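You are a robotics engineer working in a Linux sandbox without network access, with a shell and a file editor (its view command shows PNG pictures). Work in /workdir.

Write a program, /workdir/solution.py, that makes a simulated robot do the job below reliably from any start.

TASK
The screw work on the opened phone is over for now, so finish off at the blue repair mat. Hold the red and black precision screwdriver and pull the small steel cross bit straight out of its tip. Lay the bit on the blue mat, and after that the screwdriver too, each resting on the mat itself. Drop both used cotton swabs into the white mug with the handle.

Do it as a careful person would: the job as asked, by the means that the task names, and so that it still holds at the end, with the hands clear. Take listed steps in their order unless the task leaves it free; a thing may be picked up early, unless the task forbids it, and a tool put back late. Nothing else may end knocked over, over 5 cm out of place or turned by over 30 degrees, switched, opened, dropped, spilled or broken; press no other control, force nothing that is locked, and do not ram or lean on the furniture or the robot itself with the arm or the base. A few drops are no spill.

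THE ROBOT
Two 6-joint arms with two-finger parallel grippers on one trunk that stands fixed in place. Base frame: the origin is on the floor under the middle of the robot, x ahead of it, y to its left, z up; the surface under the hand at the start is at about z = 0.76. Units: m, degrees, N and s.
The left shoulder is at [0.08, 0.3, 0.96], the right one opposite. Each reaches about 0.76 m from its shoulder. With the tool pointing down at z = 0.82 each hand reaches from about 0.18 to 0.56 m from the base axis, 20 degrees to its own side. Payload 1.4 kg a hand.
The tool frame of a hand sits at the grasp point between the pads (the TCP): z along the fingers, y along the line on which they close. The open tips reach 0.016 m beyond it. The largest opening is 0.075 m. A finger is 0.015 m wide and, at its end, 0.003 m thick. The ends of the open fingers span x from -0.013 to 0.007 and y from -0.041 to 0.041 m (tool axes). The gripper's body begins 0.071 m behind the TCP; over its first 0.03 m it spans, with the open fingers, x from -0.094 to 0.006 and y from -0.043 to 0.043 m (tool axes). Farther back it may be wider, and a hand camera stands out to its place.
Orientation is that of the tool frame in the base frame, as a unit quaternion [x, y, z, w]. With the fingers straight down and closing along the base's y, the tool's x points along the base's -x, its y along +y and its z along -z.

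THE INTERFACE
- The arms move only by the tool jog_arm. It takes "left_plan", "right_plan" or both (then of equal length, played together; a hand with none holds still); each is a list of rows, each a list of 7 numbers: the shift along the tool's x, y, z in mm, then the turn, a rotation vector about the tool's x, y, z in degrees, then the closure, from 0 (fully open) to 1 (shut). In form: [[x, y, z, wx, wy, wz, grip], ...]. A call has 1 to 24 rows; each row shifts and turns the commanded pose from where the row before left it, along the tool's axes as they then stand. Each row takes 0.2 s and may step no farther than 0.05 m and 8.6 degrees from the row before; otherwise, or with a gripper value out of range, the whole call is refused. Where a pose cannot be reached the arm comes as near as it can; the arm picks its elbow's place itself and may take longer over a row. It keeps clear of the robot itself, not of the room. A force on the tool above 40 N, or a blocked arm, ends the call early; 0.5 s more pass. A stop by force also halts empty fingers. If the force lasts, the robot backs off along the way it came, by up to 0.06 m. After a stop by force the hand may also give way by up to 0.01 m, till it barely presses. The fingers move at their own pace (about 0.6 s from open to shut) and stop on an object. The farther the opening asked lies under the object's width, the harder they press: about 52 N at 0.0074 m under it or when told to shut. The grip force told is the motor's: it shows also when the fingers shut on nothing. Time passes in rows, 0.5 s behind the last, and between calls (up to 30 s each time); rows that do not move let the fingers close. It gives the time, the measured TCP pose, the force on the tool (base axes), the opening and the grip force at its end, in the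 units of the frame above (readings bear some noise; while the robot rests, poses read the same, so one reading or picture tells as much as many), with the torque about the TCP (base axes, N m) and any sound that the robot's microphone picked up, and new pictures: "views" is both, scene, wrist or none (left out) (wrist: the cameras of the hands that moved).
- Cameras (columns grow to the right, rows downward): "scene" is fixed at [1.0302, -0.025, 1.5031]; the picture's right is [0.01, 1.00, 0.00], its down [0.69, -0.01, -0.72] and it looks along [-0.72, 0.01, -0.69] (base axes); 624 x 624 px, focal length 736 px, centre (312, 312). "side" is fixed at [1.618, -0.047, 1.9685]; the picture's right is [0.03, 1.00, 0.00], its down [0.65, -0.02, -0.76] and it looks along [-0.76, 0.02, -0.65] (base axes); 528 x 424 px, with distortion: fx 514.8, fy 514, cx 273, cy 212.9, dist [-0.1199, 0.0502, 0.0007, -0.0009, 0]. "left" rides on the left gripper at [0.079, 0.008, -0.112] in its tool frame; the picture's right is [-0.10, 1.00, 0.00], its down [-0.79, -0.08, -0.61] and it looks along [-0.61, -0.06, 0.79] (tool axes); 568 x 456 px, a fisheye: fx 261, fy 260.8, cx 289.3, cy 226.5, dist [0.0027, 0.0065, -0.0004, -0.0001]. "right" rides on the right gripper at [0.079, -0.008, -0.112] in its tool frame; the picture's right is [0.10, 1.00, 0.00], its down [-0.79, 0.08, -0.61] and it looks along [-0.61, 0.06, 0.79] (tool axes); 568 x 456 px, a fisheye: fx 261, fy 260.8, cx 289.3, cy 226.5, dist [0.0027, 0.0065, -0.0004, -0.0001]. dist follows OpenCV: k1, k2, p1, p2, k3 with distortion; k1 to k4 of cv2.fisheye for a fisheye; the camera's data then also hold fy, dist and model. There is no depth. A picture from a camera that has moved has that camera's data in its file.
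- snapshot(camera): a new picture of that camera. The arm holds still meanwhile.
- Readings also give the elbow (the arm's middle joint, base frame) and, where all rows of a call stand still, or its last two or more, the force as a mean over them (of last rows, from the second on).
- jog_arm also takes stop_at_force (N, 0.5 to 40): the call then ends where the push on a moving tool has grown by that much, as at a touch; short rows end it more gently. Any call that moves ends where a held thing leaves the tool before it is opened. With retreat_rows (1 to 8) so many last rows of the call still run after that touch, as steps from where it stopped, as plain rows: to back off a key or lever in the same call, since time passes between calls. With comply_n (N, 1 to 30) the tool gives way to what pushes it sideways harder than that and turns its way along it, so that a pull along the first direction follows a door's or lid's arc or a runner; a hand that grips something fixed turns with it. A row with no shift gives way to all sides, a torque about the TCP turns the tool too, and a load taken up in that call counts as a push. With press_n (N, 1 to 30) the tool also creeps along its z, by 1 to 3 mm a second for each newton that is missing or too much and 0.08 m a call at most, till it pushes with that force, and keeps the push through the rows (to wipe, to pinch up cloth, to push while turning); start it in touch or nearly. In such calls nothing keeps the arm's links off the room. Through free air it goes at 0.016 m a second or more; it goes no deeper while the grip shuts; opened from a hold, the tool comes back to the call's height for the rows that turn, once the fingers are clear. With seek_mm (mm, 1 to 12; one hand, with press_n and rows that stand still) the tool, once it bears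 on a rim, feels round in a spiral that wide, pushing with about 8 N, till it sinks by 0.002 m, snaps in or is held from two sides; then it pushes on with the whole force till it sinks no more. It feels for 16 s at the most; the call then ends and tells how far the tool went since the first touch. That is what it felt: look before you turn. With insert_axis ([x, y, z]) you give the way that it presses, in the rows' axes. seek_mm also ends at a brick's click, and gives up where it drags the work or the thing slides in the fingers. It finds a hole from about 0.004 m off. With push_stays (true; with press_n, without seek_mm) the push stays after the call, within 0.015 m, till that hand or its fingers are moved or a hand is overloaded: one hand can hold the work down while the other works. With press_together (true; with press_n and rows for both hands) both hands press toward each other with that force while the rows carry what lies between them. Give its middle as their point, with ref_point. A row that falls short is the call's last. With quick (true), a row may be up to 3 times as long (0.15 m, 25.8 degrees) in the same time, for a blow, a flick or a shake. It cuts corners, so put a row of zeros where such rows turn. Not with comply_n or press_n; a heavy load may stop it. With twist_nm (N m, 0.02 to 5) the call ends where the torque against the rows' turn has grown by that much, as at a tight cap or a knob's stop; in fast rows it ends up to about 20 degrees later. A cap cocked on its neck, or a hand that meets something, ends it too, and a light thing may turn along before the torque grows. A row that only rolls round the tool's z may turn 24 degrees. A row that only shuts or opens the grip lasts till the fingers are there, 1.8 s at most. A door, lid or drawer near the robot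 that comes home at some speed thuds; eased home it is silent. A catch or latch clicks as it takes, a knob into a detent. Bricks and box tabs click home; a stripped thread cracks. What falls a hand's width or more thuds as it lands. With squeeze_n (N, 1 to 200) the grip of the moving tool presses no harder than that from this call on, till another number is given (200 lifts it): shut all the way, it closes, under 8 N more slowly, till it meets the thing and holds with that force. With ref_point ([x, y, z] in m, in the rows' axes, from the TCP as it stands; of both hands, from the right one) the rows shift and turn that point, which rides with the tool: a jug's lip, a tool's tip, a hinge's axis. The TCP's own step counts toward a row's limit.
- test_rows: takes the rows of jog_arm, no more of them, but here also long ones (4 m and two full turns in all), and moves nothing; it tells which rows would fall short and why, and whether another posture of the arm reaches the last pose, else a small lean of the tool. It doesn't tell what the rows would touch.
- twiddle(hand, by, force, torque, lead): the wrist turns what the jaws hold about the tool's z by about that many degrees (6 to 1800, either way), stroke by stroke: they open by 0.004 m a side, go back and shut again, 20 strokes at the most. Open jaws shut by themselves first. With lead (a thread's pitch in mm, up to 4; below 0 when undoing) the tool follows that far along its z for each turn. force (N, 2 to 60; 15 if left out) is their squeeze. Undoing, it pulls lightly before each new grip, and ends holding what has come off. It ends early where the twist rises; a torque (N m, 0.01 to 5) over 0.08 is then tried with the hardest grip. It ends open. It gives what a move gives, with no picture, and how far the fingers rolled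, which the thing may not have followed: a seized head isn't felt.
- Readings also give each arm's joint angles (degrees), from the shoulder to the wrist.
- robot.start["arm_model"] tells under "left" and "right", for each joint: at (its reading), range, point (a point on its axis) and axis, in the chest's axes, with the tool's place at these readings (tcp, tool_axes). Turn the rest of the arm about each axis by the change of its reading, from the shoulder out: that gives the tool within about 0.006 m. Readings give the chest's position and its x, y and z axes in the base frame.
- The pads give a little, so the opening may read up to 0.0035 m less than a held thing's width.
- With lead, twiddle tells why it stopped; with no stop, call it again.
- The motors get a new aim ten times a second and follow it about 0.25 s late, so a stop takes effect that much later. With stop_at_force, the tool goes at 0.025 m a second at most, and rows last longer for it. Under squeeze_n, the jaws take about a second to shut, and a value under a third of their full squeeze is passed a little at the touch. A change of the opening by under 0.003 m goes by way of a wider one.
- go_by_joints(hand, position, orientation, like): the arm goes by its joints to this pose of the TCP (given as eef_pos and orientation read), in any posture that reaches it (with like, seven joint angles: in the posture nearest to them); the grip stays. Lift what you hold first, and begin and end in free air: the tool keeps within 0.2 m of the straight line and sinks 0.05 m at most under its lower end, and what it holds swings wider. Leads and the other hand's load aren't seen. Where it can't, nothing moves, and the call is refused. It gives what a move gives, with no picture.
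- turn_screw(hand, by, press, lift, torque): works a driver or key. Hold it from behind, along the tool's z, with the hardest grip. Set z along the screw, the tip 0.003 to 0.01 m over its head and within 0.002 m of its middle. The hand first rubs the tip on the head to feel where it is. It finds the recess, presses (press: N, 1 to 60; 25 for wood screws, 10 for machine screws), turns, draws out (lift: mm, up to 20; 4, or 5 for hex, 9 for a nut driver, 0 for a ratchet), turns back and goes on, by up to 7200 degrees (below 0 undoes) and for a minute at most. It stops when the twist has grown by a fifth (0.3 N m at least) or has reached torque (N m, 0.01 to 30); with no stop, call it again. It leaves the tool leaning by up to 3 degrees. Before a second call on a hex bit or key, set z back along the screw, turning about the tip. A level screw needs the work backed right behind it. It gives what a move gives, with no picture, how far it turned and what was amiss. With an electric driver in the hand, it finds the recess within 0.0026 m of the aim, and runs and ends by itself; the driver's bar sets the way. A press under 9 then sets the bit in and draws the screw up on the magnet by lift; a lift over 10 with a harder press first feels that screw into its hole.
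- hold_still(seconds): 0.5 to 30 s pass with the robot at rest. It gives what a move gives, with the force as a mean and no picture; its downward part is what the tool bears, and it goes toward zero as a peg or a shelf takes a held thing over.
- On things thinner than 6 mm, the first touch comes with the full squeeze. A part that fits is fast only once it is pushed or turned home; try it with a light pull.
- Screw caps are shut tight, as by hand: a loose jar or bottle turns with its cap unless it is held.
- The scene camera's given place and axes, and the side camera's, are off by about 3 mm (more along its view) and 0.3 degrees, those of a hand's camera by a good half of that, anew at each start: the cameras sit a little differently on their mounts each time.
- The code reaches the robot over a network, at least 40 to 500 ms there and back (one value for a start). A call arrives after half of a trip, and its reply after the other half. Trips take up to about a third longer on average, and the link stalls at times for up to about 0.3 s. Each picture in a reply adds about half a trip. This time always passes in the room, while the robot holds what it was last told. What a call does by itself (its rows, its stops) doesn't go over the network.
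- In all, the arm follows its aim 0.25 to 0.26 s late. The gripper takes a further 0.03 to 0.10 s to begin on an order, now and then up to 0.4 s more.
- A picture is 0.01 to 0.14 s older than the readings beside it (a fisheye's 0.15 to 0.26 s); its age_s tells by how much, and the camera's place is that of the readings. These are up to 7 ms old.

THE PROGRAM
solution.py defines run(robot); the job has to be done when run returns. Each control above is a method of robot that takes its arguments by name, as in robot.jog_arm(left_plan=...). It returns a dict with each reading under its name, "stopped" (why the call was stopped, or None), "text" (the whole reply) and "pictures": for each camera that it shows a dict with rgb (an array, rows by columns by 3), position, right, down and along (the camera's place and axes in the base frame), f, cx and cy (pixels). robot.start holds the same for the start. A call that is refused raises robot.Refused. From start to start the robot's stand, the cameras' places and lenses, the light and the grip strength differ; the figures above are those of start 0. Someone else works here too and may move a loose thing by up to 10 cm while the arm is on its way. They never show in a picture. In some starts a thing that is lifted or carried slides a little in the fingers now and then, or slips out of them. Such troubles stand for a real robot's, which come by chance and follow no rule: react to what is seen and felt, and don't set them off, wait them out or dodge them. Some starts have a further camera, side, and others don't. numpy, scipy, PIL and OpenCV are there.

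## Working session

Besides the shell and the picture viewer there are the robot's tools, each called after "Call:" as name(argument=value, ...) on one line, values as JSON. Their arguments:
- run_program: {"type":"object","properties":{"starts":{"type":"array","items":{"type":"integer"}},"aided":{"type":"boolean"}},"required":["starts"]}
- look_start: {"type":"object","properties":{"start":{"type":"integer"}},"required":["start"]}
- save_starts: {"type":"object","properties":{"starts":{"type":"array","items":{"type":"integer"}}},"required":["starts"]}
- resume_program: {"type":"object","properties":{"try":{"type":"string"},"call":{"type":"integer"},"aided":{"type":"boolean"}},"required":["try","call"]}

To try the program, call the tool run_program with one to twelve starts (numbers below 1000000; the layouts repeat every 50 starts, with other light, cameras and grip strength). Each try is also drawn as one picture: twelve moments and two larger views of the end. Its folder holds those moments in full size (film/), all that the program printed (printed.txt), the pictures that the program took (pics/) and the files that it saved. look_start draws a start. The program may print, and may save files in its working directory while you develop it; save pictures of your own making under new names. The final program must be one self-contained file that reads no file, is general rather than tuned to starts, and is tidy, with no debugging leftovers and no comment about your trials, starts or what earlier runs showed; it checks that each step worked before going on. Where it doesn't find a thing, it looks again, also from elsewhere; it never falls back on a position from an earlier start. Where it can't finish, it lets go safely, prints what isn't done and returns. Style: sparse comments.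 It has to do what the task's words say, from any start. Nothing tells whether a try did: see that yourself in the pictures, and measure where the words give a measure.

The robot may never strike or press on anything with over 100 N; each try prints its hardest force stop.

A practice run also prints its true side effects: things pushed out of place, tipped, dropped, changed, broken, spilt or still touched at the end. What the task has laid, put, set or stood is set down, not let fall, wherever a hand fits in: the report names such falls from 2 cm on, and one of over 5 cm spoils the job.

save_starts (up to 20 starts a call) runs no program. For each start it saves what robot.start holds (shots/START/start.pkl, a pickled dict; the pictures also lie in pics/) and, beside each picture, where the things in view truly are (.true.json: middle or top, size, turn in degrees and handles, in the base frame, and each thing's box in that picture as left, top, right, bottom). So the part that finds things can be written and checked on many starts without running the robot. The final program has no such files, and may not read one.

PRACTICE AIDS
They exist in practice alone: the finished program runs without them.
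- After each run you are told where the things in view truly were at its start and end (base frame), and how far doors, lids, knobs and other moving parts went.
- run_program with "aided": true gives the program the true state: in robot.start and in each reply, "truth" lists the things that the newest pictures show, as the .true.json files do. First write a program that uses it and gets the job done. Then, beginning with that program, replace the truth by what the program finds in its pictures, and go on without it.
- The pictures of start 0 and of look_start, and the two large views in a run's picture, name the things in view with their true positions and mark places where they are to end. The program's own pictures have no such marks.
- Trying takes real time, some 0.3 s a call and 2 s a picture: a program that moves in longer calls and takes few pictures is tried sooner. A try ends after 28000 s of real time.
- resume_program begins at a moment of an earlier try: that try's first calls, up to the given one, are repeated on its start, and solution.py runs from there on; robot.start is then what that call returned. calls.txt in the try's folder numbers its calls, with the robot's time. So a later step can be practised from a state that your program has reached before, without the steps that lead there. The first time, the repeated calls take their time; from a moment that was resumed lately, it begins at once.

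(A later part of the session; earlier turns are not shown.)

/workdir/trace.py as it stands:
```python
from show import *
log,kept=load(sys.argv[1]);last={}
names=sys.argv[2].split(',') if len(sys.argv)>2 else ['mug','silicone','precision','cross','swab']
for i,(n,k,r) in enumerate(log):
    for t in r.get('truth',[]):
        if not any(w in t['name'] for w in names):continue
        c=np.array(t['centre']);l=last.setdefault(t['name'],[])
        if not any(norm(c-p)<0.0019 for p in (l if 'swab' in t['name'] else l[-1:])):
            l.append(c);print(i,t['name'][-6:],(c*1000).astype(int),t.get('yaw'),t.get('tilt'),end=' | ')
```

```bash
cd /workdir && cat dev/t_grip.py && cat build.sh && python3 trace.py 21:1 swab | head -80
```

```text
def _run(robot):
    job = Job(robot); job.fixed.pop('side', None)
    job.survey(); arm = job.left
    def state():
        T = arm.readings['truth']
        sw = min((np.array(t['centre']) for t in T if 'swab' in t['name']), key=lambda c: norm(c - swab.centre), default=np.zeros(3))
        return sw, {t['name']: np.array(t['centre']) for t in T if t['name'] in ('star bit', 'silicone repair mat', 'opened phone')}
    for which in 'AB':
        swab = job.find_swab()
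        for n in range(14):
            s0, o0 = state(); stop = ''; job.tried_grips = []
            try: swab = job.take(arm, swab, job.plan_swab_grip, job.track_thin, 20, (-1, 1))
            except Trouble as e:
                dbg('TRIAL', str(e)); job.back_off(); swab = job.find_swab(); continue
            op, gf, tcp = arm.opening, arm.readings['left_grip_force'], arm.pose()[0]
            dz = _L.log[-1][2]['left_eef_pos'][2] - _L.log[-2][2]['left_eef_pos'][2]
            with suppress(Trouble): arm.move(tcp + (8 if which == 'A' else 3) * MM * UP, step=4 * MM, touching=True)
            s1, o1 = state(); op2, gf2 = arm.opening, arm.readings['left_grip_force']
            with suppress(Trouble): arm.move(at_height(job.tried_grips[0], tcp[2]), step=4 * MM, touching=True)
            arm.open(14 * MM); s2, o2 = state()
            jolt = max(norm(o[k] - o0[k]) for o in (o1, o2) for k in o if k in o0)
            dbg('TRIAL', [which], 'err %.1f dz %.1f op %.1f/%.1f gf %.0f/%.0f lift %.0f moved %.0f jolt %.0f' % ((tcp - job.tried_grips[0])[2] / MM, dz / MM, op / MM, op2 / MM, gf, gf2, (s1 - s0)[2] / MM, norm(s2 - s0) / MM, jolt / MM), stop)
            arm.rise(tcp[2] + 20 * MM)
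        job.tried_grips = []
        job.drop_swab(job.take_swab(job.find_swab())); arm.rise(0.95)
    job.withdraw()
cat src/a_core.py src/b_see.py src/c_job.py "$@" > solution.py; python3 -c "import solution" && wc -l solution.py; date
0 n swab [509  87 765] -69.0 30 | 0 n swab [470 149 765] 147.0 29 | 26 n swab [508  87 769] -68.0 31 | 27 n swab [507  89 765] -68.0 31 | 50 n swab [508  88 773] -68.0 29 | 78 n swab [497  89 773] -85.0 12 | 79 n swab [494  91 775] -85.0 12 | 81 n swab [498  89 765] -85.0 30 | 142 n swab [496  89 771] -84.0 30 | 143 n swab [500  87 765] -85.0 30 | 162 n swab [491  89 769] -100.0 7 | 163 n swab [488  91 772] -100.0 7 | 165 n swab [491  89 765] -100.0 30 | 196 n swab [650 280 765] 155.0 88 | 197 n swab [489  90 770] -100.0 56 | 198 n swab [494  88 768] -100.0 57 | 199 n swab [495  88 765] -101.0 30 | 212 n swab [503  68 765] -101.0 30 | 213 n swab [513  45 765] -101.0 30 | 214 n swab [519  28 765] -101.0 30 | 238 n swab [515  29 791] -100.0 145 | 239 n swab [489  13 929] -18.0 144 | 242 n swab [705  70 914] -19.0 122 | 245 n swab [702  76 845] -19.0 122 | 248 n swab [709  75 785] -17.0 140 | 
```

```bash
cd /workdir && cat src/a_core.py
```

```text
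"""Pull the bit from the screwdriver, lay both on the mat, and drop the swabs into the mug.

The mat's moulded edges are the reference for every camera, and through the hand
cameras for the true pose of each hand. Units are metres and radians unless named.
"""
from contextlib import suppress
from itertools import chain, product
from typing import NamedTuple

import cv2
import numpy as np
from scipy import ndimage
from scipy.optimize import least_squares
from scipy.spatial.transform import Rotation
from scipy.stats import theilslopes

MM = 0.001
DEG = np.pi / 180
UP = np.array([0.0, 0.0, 1.0])

DESK_Z = 0.76
FLOOR_Z = DESK_Z + 2.7 * MM
RIDGE_Z = DESK_Z + 6 * MM
CRUISE_Z = DESK_Z + 70 * MM

# The mat's outline and pockets: (x from, x to, y from, y to) in mm from its middle.
MAT_OUTLINE = (-150, 150, -224.5, 224.5)
MAT_POCKETS = (
    [(-144, 60.5, -171.5, 199.5), (68, 144, -171.5, -128.5), (68, 144, -123, -20),
     (68, 144, -14, 29), (84.5, 144, 36, 193.5), (66.5, 79, 36, 81)]
    + [(a, b, -218.5, -178) for a, b in
       ((-144, -101), (-95, -65.5), (-59, -39.5), (-34, -7), (-0.5, 18), (23.5, 144))]
    + [(66, 76, a, b) for a, b in
       ((88, 101), (106, 119), (124, 137), (142, 155), (160.5, 173), (179, 194))])
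MAT_SCREW_GRID = (-72, 56, -168, -107)

FULL_OPENING = 75 * MM
TIP_Z = 16 * MM
TIP_FRONT = 5.6 * MM
TIP_BACK = -5.6 * MM
TIP_INSET = 2.2 * MM


class Trouble(Exception):
    """A step did not work out."""


class Unseen(Trouble):
    def __str__(self):
        return f"{self.args[0]} is not to be seen"


# ---------------------------------------------------------------- geometry

def rot(vector):
    return cv2.Rodrigues(np.asarray(vector, float))[0]


def rotvec(matrix):
    return Rotation.from_matrix(matrix).as_rotvec()


def norm(v):
    return float(np.linalg.norm(v))


def unit(v):
    return v / (np.linalg.norm(v, axis=-1, keepdims=True) + 1e-12)


def level(angle):
    return np.array([np.cos(angle), np.sin(angle), 0.0])


def bearing(v):
    return np.arctan2(v[1], v[0])


def at_height(point, z):
    return np.array([point[0], point[1], z])


def tool_axes(heading, pitch=0.0, roll=0.0):
    """Fingers down and the tool's -x toward heading; pitch swings the fingers that way."""
    return rot(UP * heading) @ rot([roll, 0, 0]) @ rot([0, -pitch, 0]) @ np.diag([-1.0, 1, -1])


def soften(error):
    return np.sign(error) * np.sqrt(np.log1p(error ** 2))


# ---------------------------------------------------------------- cameras

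def sample(image, pixels):
    flat = np.asarray(pixels, np.float32).reshape(-1, 2)
    rows = np.pad(flat, ((0, 1024 - len(flat) % 1024), (0, 0))).reshape(-1, 1024, 2)
    values = cv2.remap(image, rows, None, cv2.INTER_LINEAR).reshape(-1, *image.shape[2:])
    return values[:len(flat)].reshape(np.shape(pixels)[:-1] + image.shape[2:])


def blueness(rgb):
    return (rgb[..., 2] - rgb[..., 0]) / (rgb[..., 2] + rgb[..., 0] + 30)


def peaks(strength, least):
    """Rows whose greatest value is a clear peak, and the peaks' fractional columns."""
    best = strength.argmax(1)
    rows = np.flatnonzero((strength.max(1) > least) & (best > 0) & (best < strength.shape[1] - 1))
    before, top, after = (strength[rows, best[rows] + k] for k in (-1, 0, 1))
    shift = (before - after) / (2 * (before - 2 * top + after) - 1e-9)
    return rows, best[rows] + shift * (before * after != 0)


class View:
    def __init__(self, picture):
        self.rgb = cv2.GaussianBlur(np.asarray(picture["rgb"], np.float32), (0, 0), 0.6)
        self.place = np.array(picture["position"], float)
        axes = np.array([picture[k] for k in ("right", "down", "along")], float).T
        self.axes = Rotation.from_matrix(axes).as_matrix()
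        self.focal = np.array([picture["f"], picture.get("fy", picture["f"])])
        self.centre = np.array([picture["cx"], picture["cy"]], float)
        self.fisheye = picture.get("model") == "fisheye"
        self.lens = [*picture.get("dist", [])[:4 if self.fisheye else 2][::-1], 1.0]
        self.registered = False

    def project(self, points):
        local = (np.asarray(points) - self.place) @ self.axes
        radius = np.hypot(local[..., 0], local[..., 1]) + 1e-12
        angle = np.arctan2(radius, local[..., 2])
        if not self.fisheye:
            angle = np.tan(np.minimum(angle, 1.2))
        scale = angle * np.polyval(self.lens, angle ** 2) / radius
        return local[..., :2] * scale[..., None] * self.focal + self.centre

    def colours(self, points):
        return sample(self.rgb, self.project(points))

    def normals(self, points, along, outward):
        """Pixels of edge points, the edges' normals in the picture, and pixels per mm across."""
        pixels = self.project(points)
        tangent = unit(self.project(points + along * MM) - pixels)
        normal = np.stack([tangent[:, 1], -tangent[:, 0]], -1)
        scale = ((self.project(points + outward * MM) - pixels) * normal).sum(1)
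        return pixels, normal * np.sign(scale)[:, None], abs(scale)


class Plan:
    """A level grid onto which pictures are rectified; rows run along x."""

    def __init__(self, middle, half, cell):
        self.cell = cell
        xs, ys = (middle[k] + np.arange(-half[k], half[k], cell) for k in (0, 1))
        self.points = np.stack(np.meshgrid(xs, ys, [middle[2]], indexing="ij"), -1)[:, :, 0]

    def cells(self, points):
        return ((np.asarray(points) - self.points[0, 0]) / self.cell)[..., 1::-1]


def rectangle_edges(rectangles, trim):
    points, normals = [], []
    for box in rectangles:
        for side in range(4):
            axis = side // 2
            low, high = box[2 - 2 * axis], box[3 - 2 * axis]
            for s in np.linspace(low + trim, high - trim, max(2, int((high - low) / 4))):
                points.append([s, box[side], 0] if axis else [box[side], s, 0])
                normals.append(np.eye(3)[axis] * (1 if side % 2 else -1))
    return np.array(points) * MM, np.array(normals)


class Mat:
    def __init__(self, middle, yaw):
        self.middle, self.yaw, self.axes = at_height(middle, RIDGE_Z), yaw, rot(UP * yaw)
        points, normals = rectangle_edges([MAT_OUTLINE], 10)
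        self.outline = self.world(points), normals @ self.axes.T
        points, normals = rectangle_edges(MAT_POCKETS, 3)
        self.ridges = self.world(points), -normals @ self.axes.T

    @classmethod
    def find(cls, views):
        plan = Plan([0.45, 0, RIDGE_Z], (0.4, 0.55), 3 * MM)
        seen = np.zeros(plan.points.shape[:2], bool)
        for view in views:
            rgb = view.colours(plan.points)
            seen |= (blueness(rgb) > 0.35) & (rgb[..., 1] > 0.66 * rgb[..., 2])
        labels, count = ndimage.label(ndimage.binary_opening(seen, iterations=2))
        if not count:
            return None
        blob = plan.points[labels == np.bincount(labels.ravel())[1:].argmax() + 1]
        middle, size, angle = cv2.minAreaRect(blob[:, :2].astype(np.float32))
        yaw = (angle + 90 * (size[0] > size[1])) * DEG
        mats = [cls(middle, yaw + turn) for turn in (0, np.pi)]
        support = [mat.match(views[0], mat.middle, 0.015, 0.02)[1] for mat in mats]
        return mats[np.argmax(support)] if max(support) > 250 else None

    def world(self, local):
        return self.middle + np.asarray(local) @ self.axes.T

    def local(self, points):
        return (np.asarray(points) - self.middle) @ self.axes

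    def inside(self, points, boxes, margin=0.0):
        x, y, _ = np.moveaxis(self.local(points) / MM, -1, 0)
        m = margin / MM
        return np.any([(x > a + m) & (x < b - m) & (y > c + m) & (y < d - m)
                       for a, b, c, d in boxes], 0)

    def height(self, points, widen=0.0):
        return np.where(self.inside(points, MAT_POCKETS, widen), FLOOR_Z,
                        np.where(self.inside(points, [MAT_OUTLINE], -widen), RIDGE_Z, DESK_Z))

    def edge_matches(self, view, reach, outer):
        points, outward = self.outline if outer else self.ridges
        if outer:
            wall_seen = ((view.place - points) * outward).sum(1) > 0
            points = points - np.outer(wall_seen, UP) * (RIDGE_Z - DESK_Z)
        pixels, normal, scale = view.normals(points, np.cross(UP, outward), outward)
        offsets = np.arange(-reach - 3, reach + 3.1, 0.5)
        rgb = sample(view.rgb, pixels[:, None] + normal[:, None] * offsets[:, None])
        before, beyond = blueness(rgb[:, :-12]), blueness(rgb[:, 12:])
        if outer:
            tone, fits = (rgb[..., 2] - rgb[..., 0]) / 8, (before > 0.25) & (beyond < -0.12)
        else:
            tone = np.log(rgb[..., 1] + rgb[..., 2] + 10) / 0.03
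            fits = (before > 0.3) & (beyond > 0.3) & (scale > 0.35)[:, None]
        rows, columns = peaks((tone[:, 5:-7] - tone[:, 7:-5]) * fits, 1)
        found = pixels[rows] + normal[rows] * (columns / 2 - reach)[:, None]
        return points[rows], normal[rows], found

    def match(self, view, pivot, shift_sd, turn_sd, first_stage=2):
        """The camera pose that best fits the mat's edges, and how many edge points agree."""
        trial = object.__new__(View)
        vars(trial).update(vars(view))

        def misfit(x, points, normal, found):
            turn = rot(x[3:] * turn_sd)
            trial.place = pivot + turn @ (view.place - pivot) + x[:3] * shift_sd
            trial.axes = turn @ view.axes
            return ((trial.project(points) - found) * normal).sum(1)

        x = np.zeros(6)
        stages = [(45, 0, 8), (25, 0, 3), (12, 0, 1.5), (6, 7, 1.5), (4, 4, 0.8), (3, 2.5, 0.5)]
        for outer, inner, spread in stages[first_stage:]:
            found = [self.edge_matches(trial, outer, True)]
            if inner:
                found.append(self.edge_matches(trial, inner, False))
            found = [np.concatenate(part) for part in zip(*found)]
            x = least_squares(lambda x: np.r_[soften(misfit(x, *found) / spread), x], x, xtol=1e-4).x
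            error = misfit(x, *found)
        return (trial.place, trial.axes), int((abs(error) < 0.7).sum()), len(error)

    def register(self, view, pivot, shift_sd, turn_sd):
        matches = [self.match(view, pivot, shift_sd, turn_sd, stage) for stage in (4, 2, 0)]
        pose, agreeing, total = max(matches, key=lambda match: match[1])
        view.registered = agreeing > max(130, 0.65 * total)
        if view.registered:
            view.place, view.axes = pose


def find_fingertip(view, pixel):
    """The end of a finger near this pixel, where it shows against plain mat."""
    steps = np.arange(-13, 13.1, 0.5)
    rgb = sample(view.rgb, pixel + np.stack(np.meshgrid(steps, steps), -1))
    tone = rgb[..., 2] - rgb[..., 0]
    ground = np.median(tone)
    if ground < 50 or rgb[..., 0].max() > 110:
        return None
    cover = np.clip((0.85 - tone / ground) / 0.7, 0, 1)
    labels, count = ndimage.label(cover > 0.25)
    if count != 1 or labels[0].any() or not labels[-1].any():
        return None
    width = cover.sum(1) / 2
    top = np.argmax(width > 1.5)
    if not 3 < top < len(steps) - 12 or not 6 < width[top + 10] < 11 or width[top - 3] > 0.6:
        return None
    row = np.interp(1.5, width[top - 1:top + 1], steps[top - 1:top + 1])
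    return pixel + [np.average(steps, weights=cover[top:top + 3].sum(0)), row]


# ---------------------------------------------------------------- arms

class Chain:
    """An arm's kinematics, with a fitted model of how the hand truly lies."""

    # Joint offsets, sag per metre of lever, shift of the base, turn of the hand.
    ERROR_SD = np.r_[np.array([1.5, 1.5, 2, 3, 3, 3]) * DEG, np.array([2, 3, 5, 5]) * DEG,
                     [0.025] * 3, [0.4 * DEG] * 3]

    def __init__(self, model, chest, chest_axes):
        self.used = [k for k, axis in enumerate(model["axis"]) if norm(axis) > 0.5]
        self.home = np.radians(model["at"])[self.used]
        self.low, self.high = np.radians(model["range"])[self.used].T
        self.low = self.low + np.array([4, 4, 45, 4, 4, 4]) * DEG  # keep the elbow bent
        self.high = self.high - 4 * DEG
        self.points = chest + np.array(model["point"])[self.used] @ chest_axes
        self.directions = unit(np.array(model["axis"])[self.used] @ chest_axes)
        self.tcp = chest + np.array(model["tcp"]) @ chest_axes
        self.axes = Rotation.from_matrix((np.array(model["tool_axes"]) @ chest_axes).T).as_matrix()
        self.errors = np.zeros(len(self.ERROR_SD))
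        self.nearby = self.home, np.zeros(6)

    def forward(self, q):
        turn, shift, directions, points = np.eye(3), np.zeros(3), [], []
        for direction, point, angle in zip(self.directions, self.points, q - self.home):
            directions.append(turn @ direction)
            points.append(turn @ point + shift)
            turn = turn @ rot(direction * angle)
            shift = points[-1] - turn @ point
        tcp = turn @ self.tcp + shift
        jacobian = np.c_[np.cross(directions, tcp - np.array(points)), directions].T
        return tcp, turn @ self.axes, jacobian

    def modelled(self, q):
        _, axes, jacobian = self.forward(q)
        levers = (jacobian[2] + np.cross(jacobian[3:].T, axes @ [-0.044, 0, -0.11])[:, 2])[1:5]
        e = self.errors
        tcp, axes, jacobian = self.forward(q + e[:6] + np.r_[0, levers * e[6:10], 0])
        gradient = np.c_[jacobian, jacobian[:, 1:5] * levers, np.eye(6)[:, :3], np.eye(6)[:, 3:] @ axes]
        return tcp + e[10:13], axes @ rot(e[13:]), gradient

    def true(self, q):
        tcp, axes, gradient = self.modelled(q)
        rest = self.nearby[1] * np.exp(-(norm(q - self.nearby[0]) / 0.7) ** 2)
        return tcp + rest[:3], rot(rest[3:]) @ axes, gradient[:, :6]

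    def learn(self, sightings):
        weights = np.array([1 / MM] * 3 + [1 / (0.3 * DEG)] * 3)
        for rounds_left in (3, 2, 1, 0):
            rows, values = [np.diag(1 / self.ERROR_SD)], [-self.errors / self.ERROR_SD]
            for q, seen_tcp, seen_axes in sightings:
                tcp, axes, gradient = self.modelled(q)
                self.nearby = q, np.r_[seen_tcp - tcp, rotvec(seen_axes @ axes.T)]
                trust = weights / np.hypot(1, norm(self.nearby[1] * weights) / 6 * (rounds_left < 3))
                rows.append(gradient * trust[:, None])
                values.append(self.nearby[1] * trust)
            if rounds_left:
                self.errors += np.linalg.lstsq(np.vstack(rows), np.hstack(values), rcond=None)[0]

    def solve(self, tcp, axes, q):
        """Joints that bring the true hand nearest to this pose, and by how much they miss it."""
        scale = np.array([1, 1, 1, 0.05, 0.05, 0.05])
        for _ in range(30):
            now, now_axes, jacobian = self.true(q)
            error = np.r_[tcp - now, rotvec(axes @ now_axes.T)] * scale
            jacobian = jacobian * scale[:, None]
            for _ in range(3):
                step = np.linalg.solve(jacobian.T @ jacobian + 1e-5 * np.eye(6), jacobian.T @ error)
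                jacobian = jacobian * np.where(step > 0, q < self.high, q > self.low)
            before, q = q, np.clip(q + step / max(1, abs(step).max() / 0.5), self.low, self.high)
            if abs(q - before).max() < 2e-4:
                break
        return q, norm(error)

    def strain(self, tcp, axes):
        """By how many degrees a pose crowds the joints' limits; infinite when out of reach."""
        q, miss = self.solve(tcp, axes, self.home)
        room = np.minimum(q - self.low, self.high - q) / DEG
        return np.maximum(0, np.array([6, 6, 14, 6, 6, 5]) - room).sum() if miss < 0.1 * MM else np.inf


class Arm:
    FRICTION = np.array([0.22, 0.85, 0.6, 0.4, 0.25, 0.3]) * DEG

    def __init__(self, robot, name, readings):
        self.robot, self.name, self.readings = robot, name, readings
        self.chain = Chain(readings["arm_model"][name], np.array(readings["chest position"]),
                           np.array(readings["chest axes"]))
        self.shoulder = self.chain.points[0]
        self.side = np.sign(self.shoulder[1])
        self.command = tcp, axes = self.read_pose()
        self.rest = tcp + 60 * MM * UP, axes
        self.closure = float(np.clip(1 - self.opening / FULL_OPENING, 0, 1))
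        self.leads = np.array([self.FRICTION, self.FRICTION])
        view = View(readings["pictures"][name])
        self.mount = self.given_mount = axes.T @ (view.place - tcp)
        self.mount_axes = axes.T @ view.axes
        self.sightings, self.fingertips = [], []

    @property
    def opening(self):
        return self.readings[self.name + "_opening"]

    @property
    def holding(self):
        return self.closure == 1 and self.opening > 0.35 * MM

    def read_pose(self):
        return (np.array(self.readings[self.name + "_eef_pos"]),
                Rotation.from_quat(self.readings[self.name + "_orientation"]).as_matrix())

    def joints(self):
        q = np.radians(self.readings[self.name + "_joint angles"])[self.chain.used]
        tcp, _, jacobian = self.chain.forward(q)
        return q + np.linalg.pinv(jacobian[:3]) @ (self.read_pose()[0] - tcp)

    def pose(self):
        return self.chain.true(self.joints())[:2]

    def locate(self, view, mat):
        """Put a hand picture in its true place, and learn from it where the hand is."""
        tcp, axes = self.pose()
        view.axes = axes @ self.mount_axes
        self.fit_mount(view, tcp, axes)
        mat.register(view, tcp, 6 * MM, 0.06 if len(self.sightings) < 3 else 0.02)
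        if view.registered:
            self.sightings.append((self.joints(), view.place, view.axes @ self.mount_axes.T))
            del self.sightings[20:-15]
            self.chain.learn([(q, place - a @ self.mount, a) for q, place, a in self.sightings])
        return view

    def fit_mount(self, view, tcp, axes):
        def project(mount, tips):
            view.place = tcp + axes @ mount
            return view.project(tcp + tips @ axes.T)

        if self.opening > 8 * MM and self.closure < 1:
            for side in (-1, 1):
                tip = np.array([TIP_FRONT, side * (self.opening / 2 + TIP_INSET), TIP_Z])
                found = find_fingertip(view, project(self.mount, tip))
                if found is not None:
                    self.fingertips.append((tip, found))
        if self.fingertips:
            tips, pixels = map(np.array, zip(*self.fingertips))
            self.mount = least_squares(
                lambda m: np.r_[soften((project(m, tips) - pixels).ravel() / 0.5),
                                (m - self.given_mount) / (1.5 * MM)], self.mount, x_scale=MM).x
        view.place = tcp + axes @ self.mount

    def play(self, poses, **options):
        for batch in np.array_split(np.arange(len(poses)), -(-len(poses) // 24)):
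            rows, last = [], self.command
            for tcp, axes in (poses[k] for k in batch):
                row = np.r_[(tcp - last[0]) @ last[1] / MM, rotvec(last[1].T @ axes) / DEG]
                rows.append([*map(float, row), self.closure])
                last = tcp, axes
            try:
                reply = self.robot.jog_arm(**{self.name + "_plan": rows}, **options)
            except self.robot.Refused as refusal:
                raise Trouble(refusal) from None
            self.readings.update(reply)
            self.command = self.read_pose() if reply["stopped"] else last
            if reply["stopped"]:
                raise Trouble(reply["stopped"])

    def follow(self, path, learn):
        """Play a path of joint angles, leading each moving joint by what its friction takes."""
        aims = []
        for before, q in zip(path, path[1:]):
            going = np.clip((q - before) * (len(path) - 1) / (0.04 * DEG), -1, 1)
            aims.append(q + going * np.where(going > 0, *self.leads))
        loaded = self.holding
        self.play([self.chain.forward(q)[:2] for q in (*aims, aims[-1], path[-1])])
        if loaded and not self.holding:
            raise Trouble("the held thing is gone")
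        if learn:
            short = (path[-1] - self.joints()) * np.trunc(going)
            stuck = short > 0.7 * abs(path[-1] - path[0])
            change = np.clip(0.5 * short + 0.1 * stuck * self.FRICTION, -0.25 * DEG, 0.25 * DEG)
            self.leads[(going < 0).astype(int), np.arange(6)] += change
            self.leads = np.clip(self.leads, -self.FRICTION, 3 * self.FRICTION)

    def move(self, tcp, axes=None, step=0.03, touching=False, roughly=False):
        """Bring the true hand along a straight line to a pose."""
        start = self.joints()
        origin, origin_axes, _ = self.chain.true(start)
        axes = origin_axes if axes is None else axes
        goal, miss = self.chain.solve(tcp, axes, start)
        if miss > 2.5 * MM:
            other = self.chain.solve(tcp, axes, self.chain.home)
            goal, miss = other if other[1] < miss / 2 else (goal, miss)
        if miss > 2.5 * MM and not roughly:
            raise Trouble(f"a pose is out of the {self.name} arm's reach")
        between = [self.chain.forward(q)[1] for q in np.linspace(start, goal, 9)]
        turn = 8 * max(norm(rotvec(a.T @ b)) for a, b in zip(between, between[1:]))
        count = int(np.ceil(max(norm(tcp - origin) / step, turn / (6 * DEG), 1)))
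        path = [start]
        for share in np.cumsum([0.5] + [1] * (count - 1) + [0.4, 0.1]) / count:
            q = start + share * (goal - start)
            path.append(self.chain.solve(origin + share * (tcp - origin), self.chain.true(q)[1], q)[0])
        self.follow(path, learn=not touching)

    def rise(self, z, step=0.03):
        tcp = self.pose()[0]
        if tcp[2] < z - 4 * MM:
            self.move(at_height(tcp, z), step=step, roughly=True)

    def travel(self, tcp, axes):
        """Go up, across and down to a pose."""
        now, now_axes = self.pose()
        if norm((tcp - now)[:2]) > 45 * MM or norm(rotvec(axes @ now_axes.T)) > 25 * DEG:
            z = max(now[2], tcp[2], CRUISE_Z)
            self.rise(z)
            if z > tcp[2] + 15 * MM:
                self.move(at_height(tcp, z), axes, roughly=True)
        self.move(tcp, axes, step=0.02, roughly=True)

    def settle(self, tcp, tolerance_mm):
        """Nudge single joints until the hand is within tolerance (tool axes) of a point."""
        tolerance = np.array(tolerance_mm) * MM
        for _ in range(6):
            q = self.joints()
            now, axes, jacobian = self.chain.true(q)
            error = (tcp - now) @ axes / tolerance
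            if abs(error).max() < 1:
                break
            effect = (jacobian[:3].T @ axes / tolerance).T
            self.follow([q, q + fewest_joints(effect, error, self.FRICTION)], learn=True)

    def open(self, width):
        self.closure = float(1 - width / FULL_OPENING)
        self.play([self.command] * 2)

    def shut(self, force):
        self.closure = 1.0
        self.play([self.command] * 2, squeeze_n=force)


def fewest_joints(effect, error, friction):
    """The joint step that removes most of an error while disturbing few, smooth joints."""
    options = []
    for code in range(1, 32):
        chosen = [k for k in range(5) if code >> k & 1]
        part = effect[:, chosen]
        step = np.zeros(6)
        step[chosen] = np.linalg.solve(part.T @ part + np.eye(len(chosen)) / (1.5 * DEG) ** 2,
                                       part.T @ error)
        scatter = ((part * 0.12 * friction[chosen]) ** 2).sum()
        options.append((norm(effect @ step - error) ** 2 + scatter + norm(step / (1.5 * DEG)) ** 2, step))
    return min(options, key=lambda option: option[0])[1]
```

```bash
cd /workdir && cat src/b_see.py; cat dev/logwrap.py; cat trace.py tmp/u8.py show.py
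```

```text
# ---------------------------------------------------------------- finding things

class Rod(NamedTuple):
    centre: np.ndarray
    axis: np.ndarray
    length: float = 0.0

    def at(self, distance):
        return self.centre + np.multiply.outer(distance, self.axis)

    def distance(self, points):
        nearest = np.clip((points - self.centre) @ self.axis, -self.length / 2, self.length / 2)
        return np.linalg.norm(self.at(nearest) - points, axis=-1)

    def into(self, tcp, axes):
        return Rod((self.centre - tcp) @ axes, self.axis @ axes, self.length)

    def out_of(self, tcp, axes):
        return Rod(tcp + axes @ self.centre, axes @ self.axis, self.length)


class Trace(NamedTuple):
    rod: Rod
    width: float
    whiteness: float
    tint: float
    plain_ground: float


def ramp(value, low, high):
    return np.clip((value - low) / (high - low), 0, 1)


def redness(rgb):
    r, g, b = np.moveaxis(rgb, -1, 0)
    return (r - g - np.maximum(g - b, 0)) / (r + g + 20)


def paleness(rgb):
    return (rgb.min(-1) + 10) / (rgb.max(-1) + 10)


# The screwdriver's radius along its axis, in mm from the middle of its body toward the bit.
PROFILE = np.array([(-55, 7.5), (-45, 8.3), (-35, 8), (-10, 6.8), (12, 5.7), (26, 7.8), (30.5, 7),
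                    (31, 4.8), (42, 4.8), (43, 4), (51, 3.9), (54, 3.1)]).T * MM
CAP_END, COLLAR, CHUCK_END, BIT_END = -76 * MM, 22 * MM, 54 * MM, 72 * MM
HANDLE_RADIUS = 8.5 * MM


def screwdriver_likeness(view, centres, axes):
    """How well the front half and the rear half show for each of these poses, 0 to 1."""
    across = unit(np.cross(axes, view.place - centres))
    facing = np.cross(across, axes)

    def patch(alongs, acrosses, height):
        s, t = (grid.reshape(-1, 1, 1) * MM for grid in np.meshgrid(alongs, acrosses))
        return view.colours(centres + s * axes + t * across + height * MM * facing)

    def red(*where):
        return ramp(redness(patch(*where)), 0.08, 0.45).mean(0)

    def dark(*where):
        return ramp(patch(*where).max(-1), 170, 50).mean(0)

    def clear(alongs, distance):
        rgb = patch(alongs, (-distance, distance), 0)
        return np.maximum(ramp(rgb[..., 1], 25, 75), ramp(blueness(rgb), 0.2, 0.45)).mean(0)

    front = red((18, 22, 27), (-4, 0, 4), 5) * dark((33, 42, 52), (-1, 1), 3) * clear((40, 46, 52), 7)
    rear = red((-51, -45, -39), (-5, 0, 5), 6) * dark((-69, -62), (-5, 5), 5) * clear((-45, -10, 22), 13)
    return front, rear


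def screwdriver_edges(view, rod):
    """Points on the outline and on the red parts' ends, with directions along and off the edge."""
    across = unit(np.cross(rod.axis, view.place - rod.centre))
    facing = np.cross(across, rod.axis)
    edges = [(s, side * across, rod.axis, side * across)
             for s in (*range(-52, 12, 6), *range(13, 30, 3), 33, 36, 39, 45, 48, 51) for side in (-1, 1)]
    rings = [(s, np.cos(a) * facing + np.sin(a) * across, np.cos(a) * across - np.sin(a) * facing, way * rod.axis)
             for s, way in ((-55, -1), (-35, 1), (15, -1), (30.5, 1)) for a in np.arange(-50, 51, 25) * DEG]
    s, radial, along, outward = map(np.array, zip(*edges, *rings))
    points = rod.at(s * MM) + radial * np.interp(s * MM, *PROFILE)[:, None]
    return points, along, outward, np.arange(len(s)) >= len(edges)


def fit_screwdriver(views, guess, frame, shift_sd, turn_sd):
    """Refine a pose by the edges; the guess is trusted as far as told along the frame's axes."""
    def posed(x):
        return Rod(guess.centre + frame @ (x[:3] * shift_sd), rot(frame @ (x[3:] * turn_sd)) @ guess.axis)

    def matches(view, x, reach):
        points, along, outward, ring = screwdriver_edges(view, posed(x))
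        pixels, normal, scale = view.normals(points, along, outward)
        reach = np.ceil(2 * reach * np.median(scale)) / 2
        offsets = np.arange(-reach - 1, reach + 1.1, 0.5)
        rgb = sample(view.rgb, pixels[:, None] + normal[:, None] * offsets[:, None])
        tone = np.where(ring[:, None], rgb[..., 1] - rgb[..., 0], rgb[..., 1])
        rows, columns = peaks(tone[:, 4:] - tone[:, :-4], 12)
        return view, rows, normal[rows], pixels[rows] + normal[rows] * (columns / 2 - reach)[:, None]

    def misfit(x, found, spread):
        errors = [((view.project(screwdriver_edges(view, posed(x))[0][rows]) - pixels) * normal).sum(1)
                  for view, rows, normal, pixels in found]
        return np.r_[soften(np.concatenate(errors) / spread), x]

    x = np.zeros(6)
    for reach, spread in ((3, 1.5), (2, 1), (1.5, 0.7)):
        found = [matches(view, x, reach) for view in views]
        x = least_squares(misfit, x, args=(found, spread), xtol=1e-3).x
    return posed(x), int((abs(misfit(x, found, spread)[:-6]) < 0.85).sum())


def find_screwdriver(views, middle, reach, least=0.2):
    """The screwdriver, if it lies within reach of this point."""
    plan = Plan(at_height(middle, FLOOR_Z + HANDLE_RADIUS + MM), (reach, reach), 3 * MM)
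    cells = plan.points.reshape(-1, 3)
    votes = sum(ramp(redness(view.colours(cells)), 0.15, 0.5) for view in views)
    turns = np.array([level(angle) for angle in np.arange(0, 360, 3) * DEG])
    collars = cells[np.argsort(-votes)[:400]]
    axes = np.tile(turns, (len(collars), 1))
    centres = np.repeat(collars, len(turns), 0) - COLLAR * axes
    scores = np.array([np.prod(screwdriver_likeness(view, centres, axes), 0) for view in views])
    best = scores.sum(0).argmax()
    views = [view for view, score in zip(views, scores[:, best]) if score > least]
    if not views:
        return None
    views = [min(views, key=lambda view: norm(view.place - centres[best]) / view.focal[0])]
    guess = Rod(centres[best], axes[best])
    fits = [fit_screwdriver(views, rod, np.eye(3), np.array([4, 4, 1.5]) * MM, np.array([2, 2, 4]) * DEG)
            for rod in (guess, Rod(guess.at(-24 * MM), -guess.axis))]
    return max(fits, key=lambda fit: fit[1])[0]


def find_held_screwdriver(views, held, tcp, axes):
    """The screwdriver between these fingers, where it may have slid or swung a little."""
    slide, sink, swing = (grid.ravel() for grid in np.meshgrid(
        np.arange(-20, 21, 2) * MM, np.arange(-8, 9, 2) * MM, np.arange(-36, 37, 2) * DEG))
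    directions = Rotation.from_euler("y", swing[:, None]).apply(held.axis)
    grip = held.at(-held.centre @ held.axis)
    centres = grip + np.outer(sink, UP) + (held.centre @ held.axis + slide)[:, None] * directions
    centres, directions = tcp + centres @ axes.T, directions @ axes.T
    score = sum(np.sum(screwdriver_likeness(view, centres, directions), 0) for view in views)
    best = np.argmax(score - 3 * abs(slide) - 8 * abs(sink) - 0.2 * abs(swing))
    if score[best] < 0.3:
        return None
    return fit_screwdriver(views, Rod(centres[best], directions[best]), axes,
                           np.array([3, 1.5, 3]) * MM, np.array([2, 3, 2]) * DEG)[0]


def chuck_is_empty(views, screwdriver):
    """Whether the mat shows where the bit's shank would be."""
    shank = screwdriver.at(CHUCK_END + np.array([4, 6, 8]) * MM)
    for view in views:
        across = unit(np.cross(screwdriver.axis, view.place - shank[0]))
        points = shank[:, None] + np.outer(np.arange(-2, 3) * MM, across)
        if blueness(view.colours(points)).min() > 0.35:
            return True
    return False


MUG_RADIUS, MUG_HEIGHT = 39 * MM, 95 * MM


def mug_likeness(view, feet):
    """How well a pale, upright cylinder of the mug's size shows on each of these spots."""
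    away = unit((feet - view.place) * [1, 1, 0])[:, None]
    across = np.cross(UP, away)
    arc, wall = np.linspace(-70, 70, 7), np.linspace(0.2, 0.95, 7)
    turn = np.r_[[90] * 7, [-90] * 7, arc + 180 * (view.place[2] < DESK_Z + MUG_HEIGHT), arc[1::2] + 180]
    rise = np.r_[wall, wall, [1] * 7, [0] * 3][:, None] * MUG_HEIGHT
    radial = np.sin(turn * DEG)[:, None] * across + np.cos(turn * DEG)[:, None] * away
    points = feet[:, None] + MUG_RADIUS * radial + rise * UP
    along = np.where(np.arange(len(turn))[:, None] < 14, UP, np.cross(UP, radial))
    outward = unit(np.cross(along, points - view.place))
    outward *= np.sign((outward * (points - feet[:, None] - MUG_HEIGHT / 2 * UP)).sum(-1, keepdims=True))
    inner, outer = (view.colours(points + side * 5 * MM * outward) for side in (-1, 1))
    contrast = np.linalg.norm(np.log((inner + 15) / (outer + 15)), axis=-1)

    def white(rgb, weight=1.0):
        in_picture = np.where(rgb.any(-1), 1, 0.3)
        return (weight * ramp(paleness(rgb), 0.42, 0.58) * ramp(rgb.min(-1), 35, 70)).sum(1) / in_picture.sum(1)

    body = view.colours(feet[:, None] + rise[:14] * UP + 0.4 * MUG_RADIUS * radial[:, :14])
    return white(inner, ramp(contrast, 0.05, 0.7)) * white(body)


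def find_mug(views, mat, middle, reach):
    """The middle of the mug's rim, if it stands within reach of this point, off the work field."""
    for half, cell in ((reach, 7 * MM), (12 * MM, 2 * MM)):
        feet = Plan(at_height(middle, DESK_Z), (half, half), cell).points.reshape(-1, 3)
        feet = feet[~mat.inside(feet, MAT_POCKETS[:1])]
        scores = np.array([mug_likeness(view, feet) for view in views])
        best = (scores ** 1.5).sum(0).argmax()
        middle = feet[best]
    return middle + MUG_HEIGHT * UP if scores[:, best].max() > 0.45 else None


def thinness(rgb, gap):
    """How much paler each cell is than the ground, mat or wood, a gap of columns to both sides."""
    def flank(tone):
        return np.maximum(np.roll(tone, gap, 1), np.roll(tone, -gap, 1))

    pale, hue, bright = paleness(rgb), blueness(rgb), rgb[..., 0] + rgb[..., 2] + 20
    lengthwise = np.ones((15, 1), np.uint8)
    crossing = flank((cv2.dilate(hue, lengthwise) > 0.3) & (cv2.erode(hue, lengthwise) < -0.2))
    on_one_ground = (pale - flank(pale)) * (flank(pale) < 0.58) * (flank(hue) * flank(-hue) < 0)
    return np.where(crossing, 0.92 - flank(bright) / bright, on_one_ground)


def trace_rod(view, rod):
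    """Follow a thin, pale thing to both of its ends."""
    along, across = np.arange(-80, 80.1) * MM, np.arange(-9, 9.1, 0.5) * MM
    for _ in range(3):
        side = np.cross(UP, rod.axis)
        rgb = view.colours(rod.at(along)[:, None] + across[:, None] * side)
        ridge = ndimage.gaussian_filter(thinness(rgb, 9)[:, 9:-9], 1.2)
        labels, _ = ndimage.label(ndimage.binary_closing(ridge[:, 4:-4].max(1) > 0.1, iterations=2))
        near = labels[72:89][labels[72:89] > 0]
        if not len(near):
            return None
        rows = np.flatnonzero(labels == np.bincount(near).argmax())
        if len(rows) < 12:
            return None
        weight = np.maximum(ridge[rows] - 0.5 * ridge[rows].max(1, keepdims=True), 1e-6)
        offset = weight @ across[9:-9] / weight.sum(1)
        slope, shift = theilslopes(offset, along[rows] - along[rows].mean(), method="joint")[:2]
        rod = Rod(rod.at(along[rows].mean()) + shift * side, unit(rod.axis + slope * side), len(rows) * MM)
    section = np.median(rgb[rows].min(-1), 0)
    section -= max(section[:6].mean(), section[-6:].mean())
    flanks, core = rgb[rows][:, [6, -7]], rgb[rows, len(across) // 2]
    plain = (abs(blueness(flanks).mean(1)) > 0.25) & (flanks[..., 1].min(1) > 30)
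    return Trace(rod, width=(section > section.max() / 2).sum() * 0.5 * MM,
                 whiteness=section.max() / (np.median(flanks.max(-1)) + 20),
                 tint=np.median(blueness(core) * np.sign(blueness(flanks[:, 0]))), plain_ground=plain.mean())


def find_rods(view, middle, reach):
    """All thin, pale things that lie within reach of this point."""
    plan = Plan(middle, (reach, reach), MM)
    rgb = view.colours(plan.points)
    steps = np.arange(-reach, reach, MM)
    seeds = []
    for angle in np.arange(0, 180, 7.5) * DEG:
        points = middle + steps[:, None, None] * level(angle) + steps[:, None] * level(angle + np.pi / 2)
        ridge = ramp(thinness(sample(rgb, plan.cells(points)), 4), 0.03, 0.3)
        score = ndimage.uniform_filter(ridge, (19, 1))
        score *= ndimage.minimum_filter(ridge, (15, 1)) > 0.1
        for cell in np.argwhere((score > 0.35) & (score == ndimage.maximum_filter(score, (25, 7)))):
            seeds.append((score[tuple(cell)], Rod(points[tuple(cell)], level(angle))))
    found = []
    for _, seed in sorted(seeds, key=lambda seed: -seed[0]):
        if all(rod.distance(seed.centre) > 4 * MM for rod, *_ in found):
            found += filter(None, [trace_rod(view, seed)])
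    return found


def looks_like_swab(trace):
    return (trace.width < 5.3 * MM and trace.whiteness > 0.36 and -0.1 < trace.tint < 0.24
            and trace.plain_ground > 0.85)


class Room:
    """The free space on the mat."""

    def __init__(self, mat, views):
        self.plan = Plan(at_height(mat.middle, FLOOR_Z + MM), (0.28, 0.28), MM)
        bare = np.zeros(self.plan.points.shape[:2], bool)
        specks = bare.copy()
        for view in views:
            rgb = view.colours(self.plan.points)
            rays = view.place - self.plan.points
            sharp = (rays ** 2).sum(-1) / rays[..., 2] / view.focal[0] < 2.5 * MM
            blue = sharp & (blueness(rgb) > 0.3) & (rgb[..., 1] > 0.6 * rgb[..., 2])
            pale = ndimage.white_tophat(rgb[..., 0], 9) > 0.22 * rgb[..., 2] + 5
            specks |= pale & ndimage.binary_closing(blue, iterations=4)
            bare |= blue
        flat = mat.height(self.plan.points) == FLOOR_Z
        self.to_things, self.to_ridges = (
            np.float32(ndimage.distance_transform_edt(free) * MM) for free in (bare & ~specks, flat))

    def occupy(self, rod):
        self.to_things = np.minimum(self.to_things, np.float32(rod.distance(self.plan.points) - 3 * MM))

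    def at(self, points):
        """Distances to the nearest thing and to the nearest ridge."""
        cells = self.plan.cells(points)
        return sample(self.to_things, cells), sample(self.to_ridges, cells)

    def spots(self, least):
        return self.plan.points[::6, ::6][self.to_things[::6, ::6] > least]


import pickle as _pk, time as _tm, traceback as _tb
np.set_printoptions(precision=1, suppress=True, linewidth=200)
class _Log:
    def __init__(s, robot):
        s._r = robot; s.start = robot.start; s.Refused = robot.Refused; s.log = [('start', {}, dict(robot.start))]
    def __getattr__(s, n):
        def f(**k):
            r = getattr(s._r, n)(**k); s.log.append((n, k, r))
            for line in r['text'].split('\n'):
                if any(w in line for w in ('heard','short','stopped')): dbg('NOTE', line[:160])
            return r
        return f
_L = _J = None
_out = []
def _f(x):
    if isinstance(x, Rod): return 'Rod(%s h%.0f s%.0f L%.0f)' % (_f(x.centre), bearing(x.axis)/DEG, np.arcsin(x.axis[2])/DEG, x.length/MM)
    if isinstance(x, np.ndarray) and x.shape == (3,):
        if x[2] > .5 and _J.mat: x = x - at_height(_J.mat.middle, DESK_Z)
        return '(%.1f %.1f %.1f)' % tuple(x/MM)
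    if isinstance(x, tuple): return ' '.join(map(_f, x))
    if isinstance(x, float): return '%.4g' % x
    if isinstance(x, Arm): return x.name
    return str(x)
def dbg(*a):
    _out.append(f'[{len(_L.log)-1}] ' + ' '.join(_f(x) for x in a))
def keep(name, obj):
    _kept.append((len(_L.log)-1, name, obj))
_kept = []
def _wrap(cls, name, after, before=lambda *a, **k: None):
    old = getattr(cls, name)
    def new(*a, **k):
        b = before(*a, **k)
        try: r = old(*a, **k)
        except Exception as e:
            if not getattr(e, 'told', 0): dbg('FAIL', name, str(e)[:90]); e.told = 1
            raise
        after(r, b, *a, **k); return r
    new.__name__ = name; setattr(cls, name, new)
def _lk(v, before, self, *a):
    after = self.pose(); keep('view', (self.name, v.place, v.axes, after, self.opening, v.registered))
    dbg('look', self, 'ok' if v.registered else 'UNREG', 'jump', after[0]-before[0], round(norm(rotvec(after[1]@before[1].T))/DEG, 1), 'mount', self.mount-self.given_mount, len(self.fingertips))
_wrap(Arm, 'locate', _lk, lambda s, *a: s.pose())
_wrap(Arm, 'settle', lambda r, b, s, tcp, *a: dbg('settle', s, b[1], '->', (tcp-s.pose()[0])@s.pose()[1], len(_L.log)-b[0]), lambda s, tcp, *a: (len(_L.log), (tcp-s.pose()[0])@s.pose()[1]))
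_wrap(Arm, 'move', lambda r, b, s, tcp, *a, **k: dbg('move', s, tcp, 'err', s.pose()[0]-tcp, 'F%.0f' % norm(s.readings[s.name+'_contact_force']), 'q', (s.joints()/DEG).round().astype(int), 't', s.readings['clock']))
_wrap(Arm, 'shut', lambda r, b, s, *a: dbg('SHUT', s, s.opening, s.readings[s.name+'_grip_force']))
for _n in 'draw_bit_out track_screwdriver track_thin see_held_screwdriver find_bit find_swab lay take_screwdriver offer_screwdriver pull_bit lay_bit lay_screwdriver take_swab drop_swab drop_swabs'.split():
    _wrap(Job, _n, lambda r, b, *a, n=_n, **k: dbg(n.upper(), r))
_wrap(Job, 'take', lambda r, b, s, arm, *a: dbg('TAKE', r, 'held', s.held[arm]))
_wrap(Job, 'see_mug', lambda r, b, s, *a: dbg('MUG', s.mug, r))
_wrap(Job, 'survey', lambda r, b, s, *a: dbg('SURVEY', s.mat.middle.round(4).tolist(), s.mat.yaw/DEG, 'mug', s.mug))
_wrap(Job, '__init__', lambda r, b, s, *a: globals().update(_J=s))
_run = run
def run(robot):
    global _L
    _L = _Log(robot); t = _tm.process_time()
    try:
        _run(_L)
    except Exception:
        print(_tb.format_exc()[-1200:])
    finally:
        dbg('CPU', _tm.process_time()-t)
        open('dbg.txt', 'w').write('\n'.join(_out)+'\n')
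        _pk.dump((_L.log, _kept), open('log.pkl', 'wb'))
from show import *
log,kept=load(sys.argv[1]);last={}
names=sys.argv[2].split(',') if len(sys.argv)>2 else ['mug','silicone','precision','cross','swab']
for i,(n,k,r) in enumerate(log):
    for t in r.get('truth',[]):
        if not any(w in t['name'] for w in names):continue
        c=np.array(t['centre']);l=last.setdefault(t['name'],[])
        if not any(norm(c-p)<0.0019 for p in (l if 'swab' in t['name'] else l[-1:])):
            l.append(c);print(i,t['name'][-6:],(c*1000).astype(int),t.get('yaw'),t.get('tilt'),end=' | ')
import sys;sys.path[:0]=['.']
from show import *
log,_=load(sys.argv[1]);names=sys.argv[3].split(',')
a,b=map(int,sys.argv[2].split('-'))
for i in range(a,b+1):
    n,k,r=log[i]
    s=[(t['name'][-5:],[round(x*1000,1) for x in t['centre']],t.get('yaw'),t.get('tilt')) for t in r.get('truth',[]) if any(w in t['name'] for w in names) and t['centre'][2]<0.79]
    print(i,n[:4],[x[0] for x in k if 'plan' in x],r.get('left_opening'),r.get('left_grip_force'),r.get('left_contact_force'),s)
import sys,pickle,glob;sys.path[:0]=['src','.']
from a_core import *
from mont import mont
def load(run):
    a,_,b=str(run).partition(':');f=glob.glob(f'runs/{int(a):03d}_start'+(b or '*'))[0];return pickle.load(open(f+'/log.pkl','rb'))
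if __name__=='__main__':
    log,kept=load(sys.argv[1]);ims=[]
    crop=[int(x) for x in sys.argv[5].split(',')] if len(sys.argv)>5 else None
    for i in sys.argv[2].split(','):
        for k,p in log[int(i)][2]['pictures'].items():
            im=p['rgb'][...,::-1].copy()
            if crop:im=im[crop[1]:crop[3],crop[0]:crop[2]].copy()
            cv2.putText(im,i+k[0],(2,12),0,.4,(0,255,0));ims.append(im)
    mont(ims,int(sys.argv[3]),'tmp/a.png',float(sys.argv[4]))
def views(run):
    """registered hand views and fixed views of a run with the truth known at that call"""
    log,kept=load(run);K={c:o for c,n,o in kept if n=='view'}
    v0=View(log[0][2]['pictures']['scene']);mat=Mat.find([v0]);truth={};out=[]
    for i,(n,k,r) in enumerate(log):
        seen={}
        for t in r.get('truth',[]): seen.setdefault(t['name'],[]).append(t)
        truth={**truth,**seen}
        for cam,p in r.get('pictures',{}).items():
            v=View(p)
            if cam in('scene','side'): mat.register(v,mat.middle,0.015,0.02)
            elif i in K: v.place,v.axes,v.registered=K[i][1],K[i][2],K[i][5];v.pose=K[i][3];v.opening=K[i][4]
            else: continue
            out.append((i,cam,v,truth))
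    off=at_height(mat.middle-truth['silicone repair mat'][0]['centre'],0) if truth else None
    return mat,off,out
```

```bash
cd /workdir && grep -E "TRIAL|FIND_SWAB|NOTE|FAIL" runs/021_start1/dbg.txt | cut -c1-150; python3 tmp/u8.py 21:1 192-200 swab
```

```text
[15] FIND_SWAB Rod((41.5 6.8 5.0) h-70 s0 L76)
[28] TRIAL ['A'] err 3.9 dz 0.3 op 3.5/3.5 gf 24/23 lift 4 moved 2 jolt 0 
[40] TRIAL ['A'] err 4.6 dz 0.4 op 3.7/3.7 gf 17/16 lift 5 moved 1 jolt 0 
[52] TRIAL ['A'] err 4.6 dz -0.1 op 3.5/3.5 gf 24/24 lift 8 moved 3 jolt 0 
[57] FAIL take it is no longer where it was seen
[57] TRIAL it is no longer where it was seen
[66] FIND_SWAB Rod((38.5 9.1 5.0) h-69 s0 L75)
[81] TRIAL ['A'] err 4.6 dz -0.2 op 3.3/3.3 gf 24/24 lift 10 moved 8 jolt 1 
[84] FAIL take it is no longer where it was seen
[84] TRIAL it is no longer where it was seen
[92] FIND_SWAB Rod((30.6 8.5 5.0) h-86 s0 L75)
[97] FAIL take it is no longer where it was seen
[97] TRIAL it is no longer where it was seen
[106] FIND_SWAB Rod((30.5 8.5 5.0) h-86 s0 L74)
[111] FAIL take it is no longer where it was seen
[111] TRIAL it is no longer where it was seen
[120] FIND_SWAB Rod((30.2 14.5 5.0) h94 s0 L87)
[144] TRIAL ['A'] err 4.3 dz -0.5 op 3.5/3.5 gf 24/24 lift 6 moved 3 jolt 0 
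[165] TRIAL ['A'] err 3.6 dz -0.1 op 3.3/3.3 gf 25/24 lift 7 moved 9 jolt 1 
[168] FAIL take it is no longer where it was seen
[168] TRIAL it is no longer where it was seen
[176] FIND_SWAB Rod((24.9 22.4 5.0) h79 s0 L58)
[199] TRIAL ['A'] err 4.0 dz 0.0 op 3.3/3.3 gf 24/24 lift 5 moved 4 jolt 1 
[202] FAIL take it is no longer where it was seen
[202] TRIAL it is no longer where it was seen
[210] FIND_SWAB Rod((27.0 8.4 5.0) h78 s0 L73)
[215] FAIL take it is no longer where it was seen
[215] TRIAL it is no longer where it was seen
[225] FIND_SWAB Rod((49.9 -53.6 5.0) h-102 s0 L72)
[229] FIND_SWAB Rod((49.9 -53.6 5.0) h-102 s0 L72)
[270] FIND_SWAB None
192 jog_ ['l'] 0.0141 0.0 [7.1, -2.3, -0.4] [(' swab', [491.0, 89.0, 765.0], -100.0, 30), (' swab', [469.0, 150.0, 765.0], 146.0, 29)]
193 jog_ ['l'] 0.0141 0.4 [2.2, -1.9, -0.4] [(' swab', [491.0, 89.0, 765.0], -100.0, 30), (' swab', [469.0, 150.0, 765.0], 146.0, 29)]
194 jog_ ['l'] 0.0141 0.0 [4.8, -0.8, 1.1] [(' swab', [491.0, 89.0, 765.0], -100.0, 30), (' swab', [469.0, 150.0, 765.0], 146.0, 29)]
195 jog_ ['l'] 0.0141 0.2 [3.6, -1.1, 2.5] [(' swab', [491.0, 89.0, 765.0], -100.0, 30), (' swab', [469.0, 150.0, 765.0], 146.0, 29)]
196 jog_ ['l'] 0.0033 23.8 [3.6, -0.9, 2.0] [(' swab', [491.0, 89.0, 768.0], -100.0, 56), (' swab', [650.0, 280.0, 765.0], 155.0, 88)]
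197 jog_ ['l'] 0.0033 23.8 [6.1, -2.5, -0.6] [(' swab', [489.0, 90.0, 770.0], -100.0, 56), (' swab', [650.0, 280.0, 765.0], 155.0, 88)]
198 jog_ ['l'] 0.0033 23.9 [6.1, -2.6, 1.6] [(' swab', [494.0, 88.0, 768.0], -100.0, 57), (' swab', [650.0, 280.0, 765.0], 155.0, 88)]
199 jog_ ['l'] 0.0143 0.1 [3.5, -0.6, -0.1] [(' swab', [495.0, 88.0, 765.0], -101.0, 30), (' swab', [650.0, 280.0, 765.0], 155.0, 88)]
200 jog_ ['l'] 0.0143 0.0 [0.9, 0.5, -1.4] [(' swab', [495.0, 88.0, 765.0], -101.0, 30), (' swab', [650.0, 280.0, 765.0], 155.0, 88)]
```

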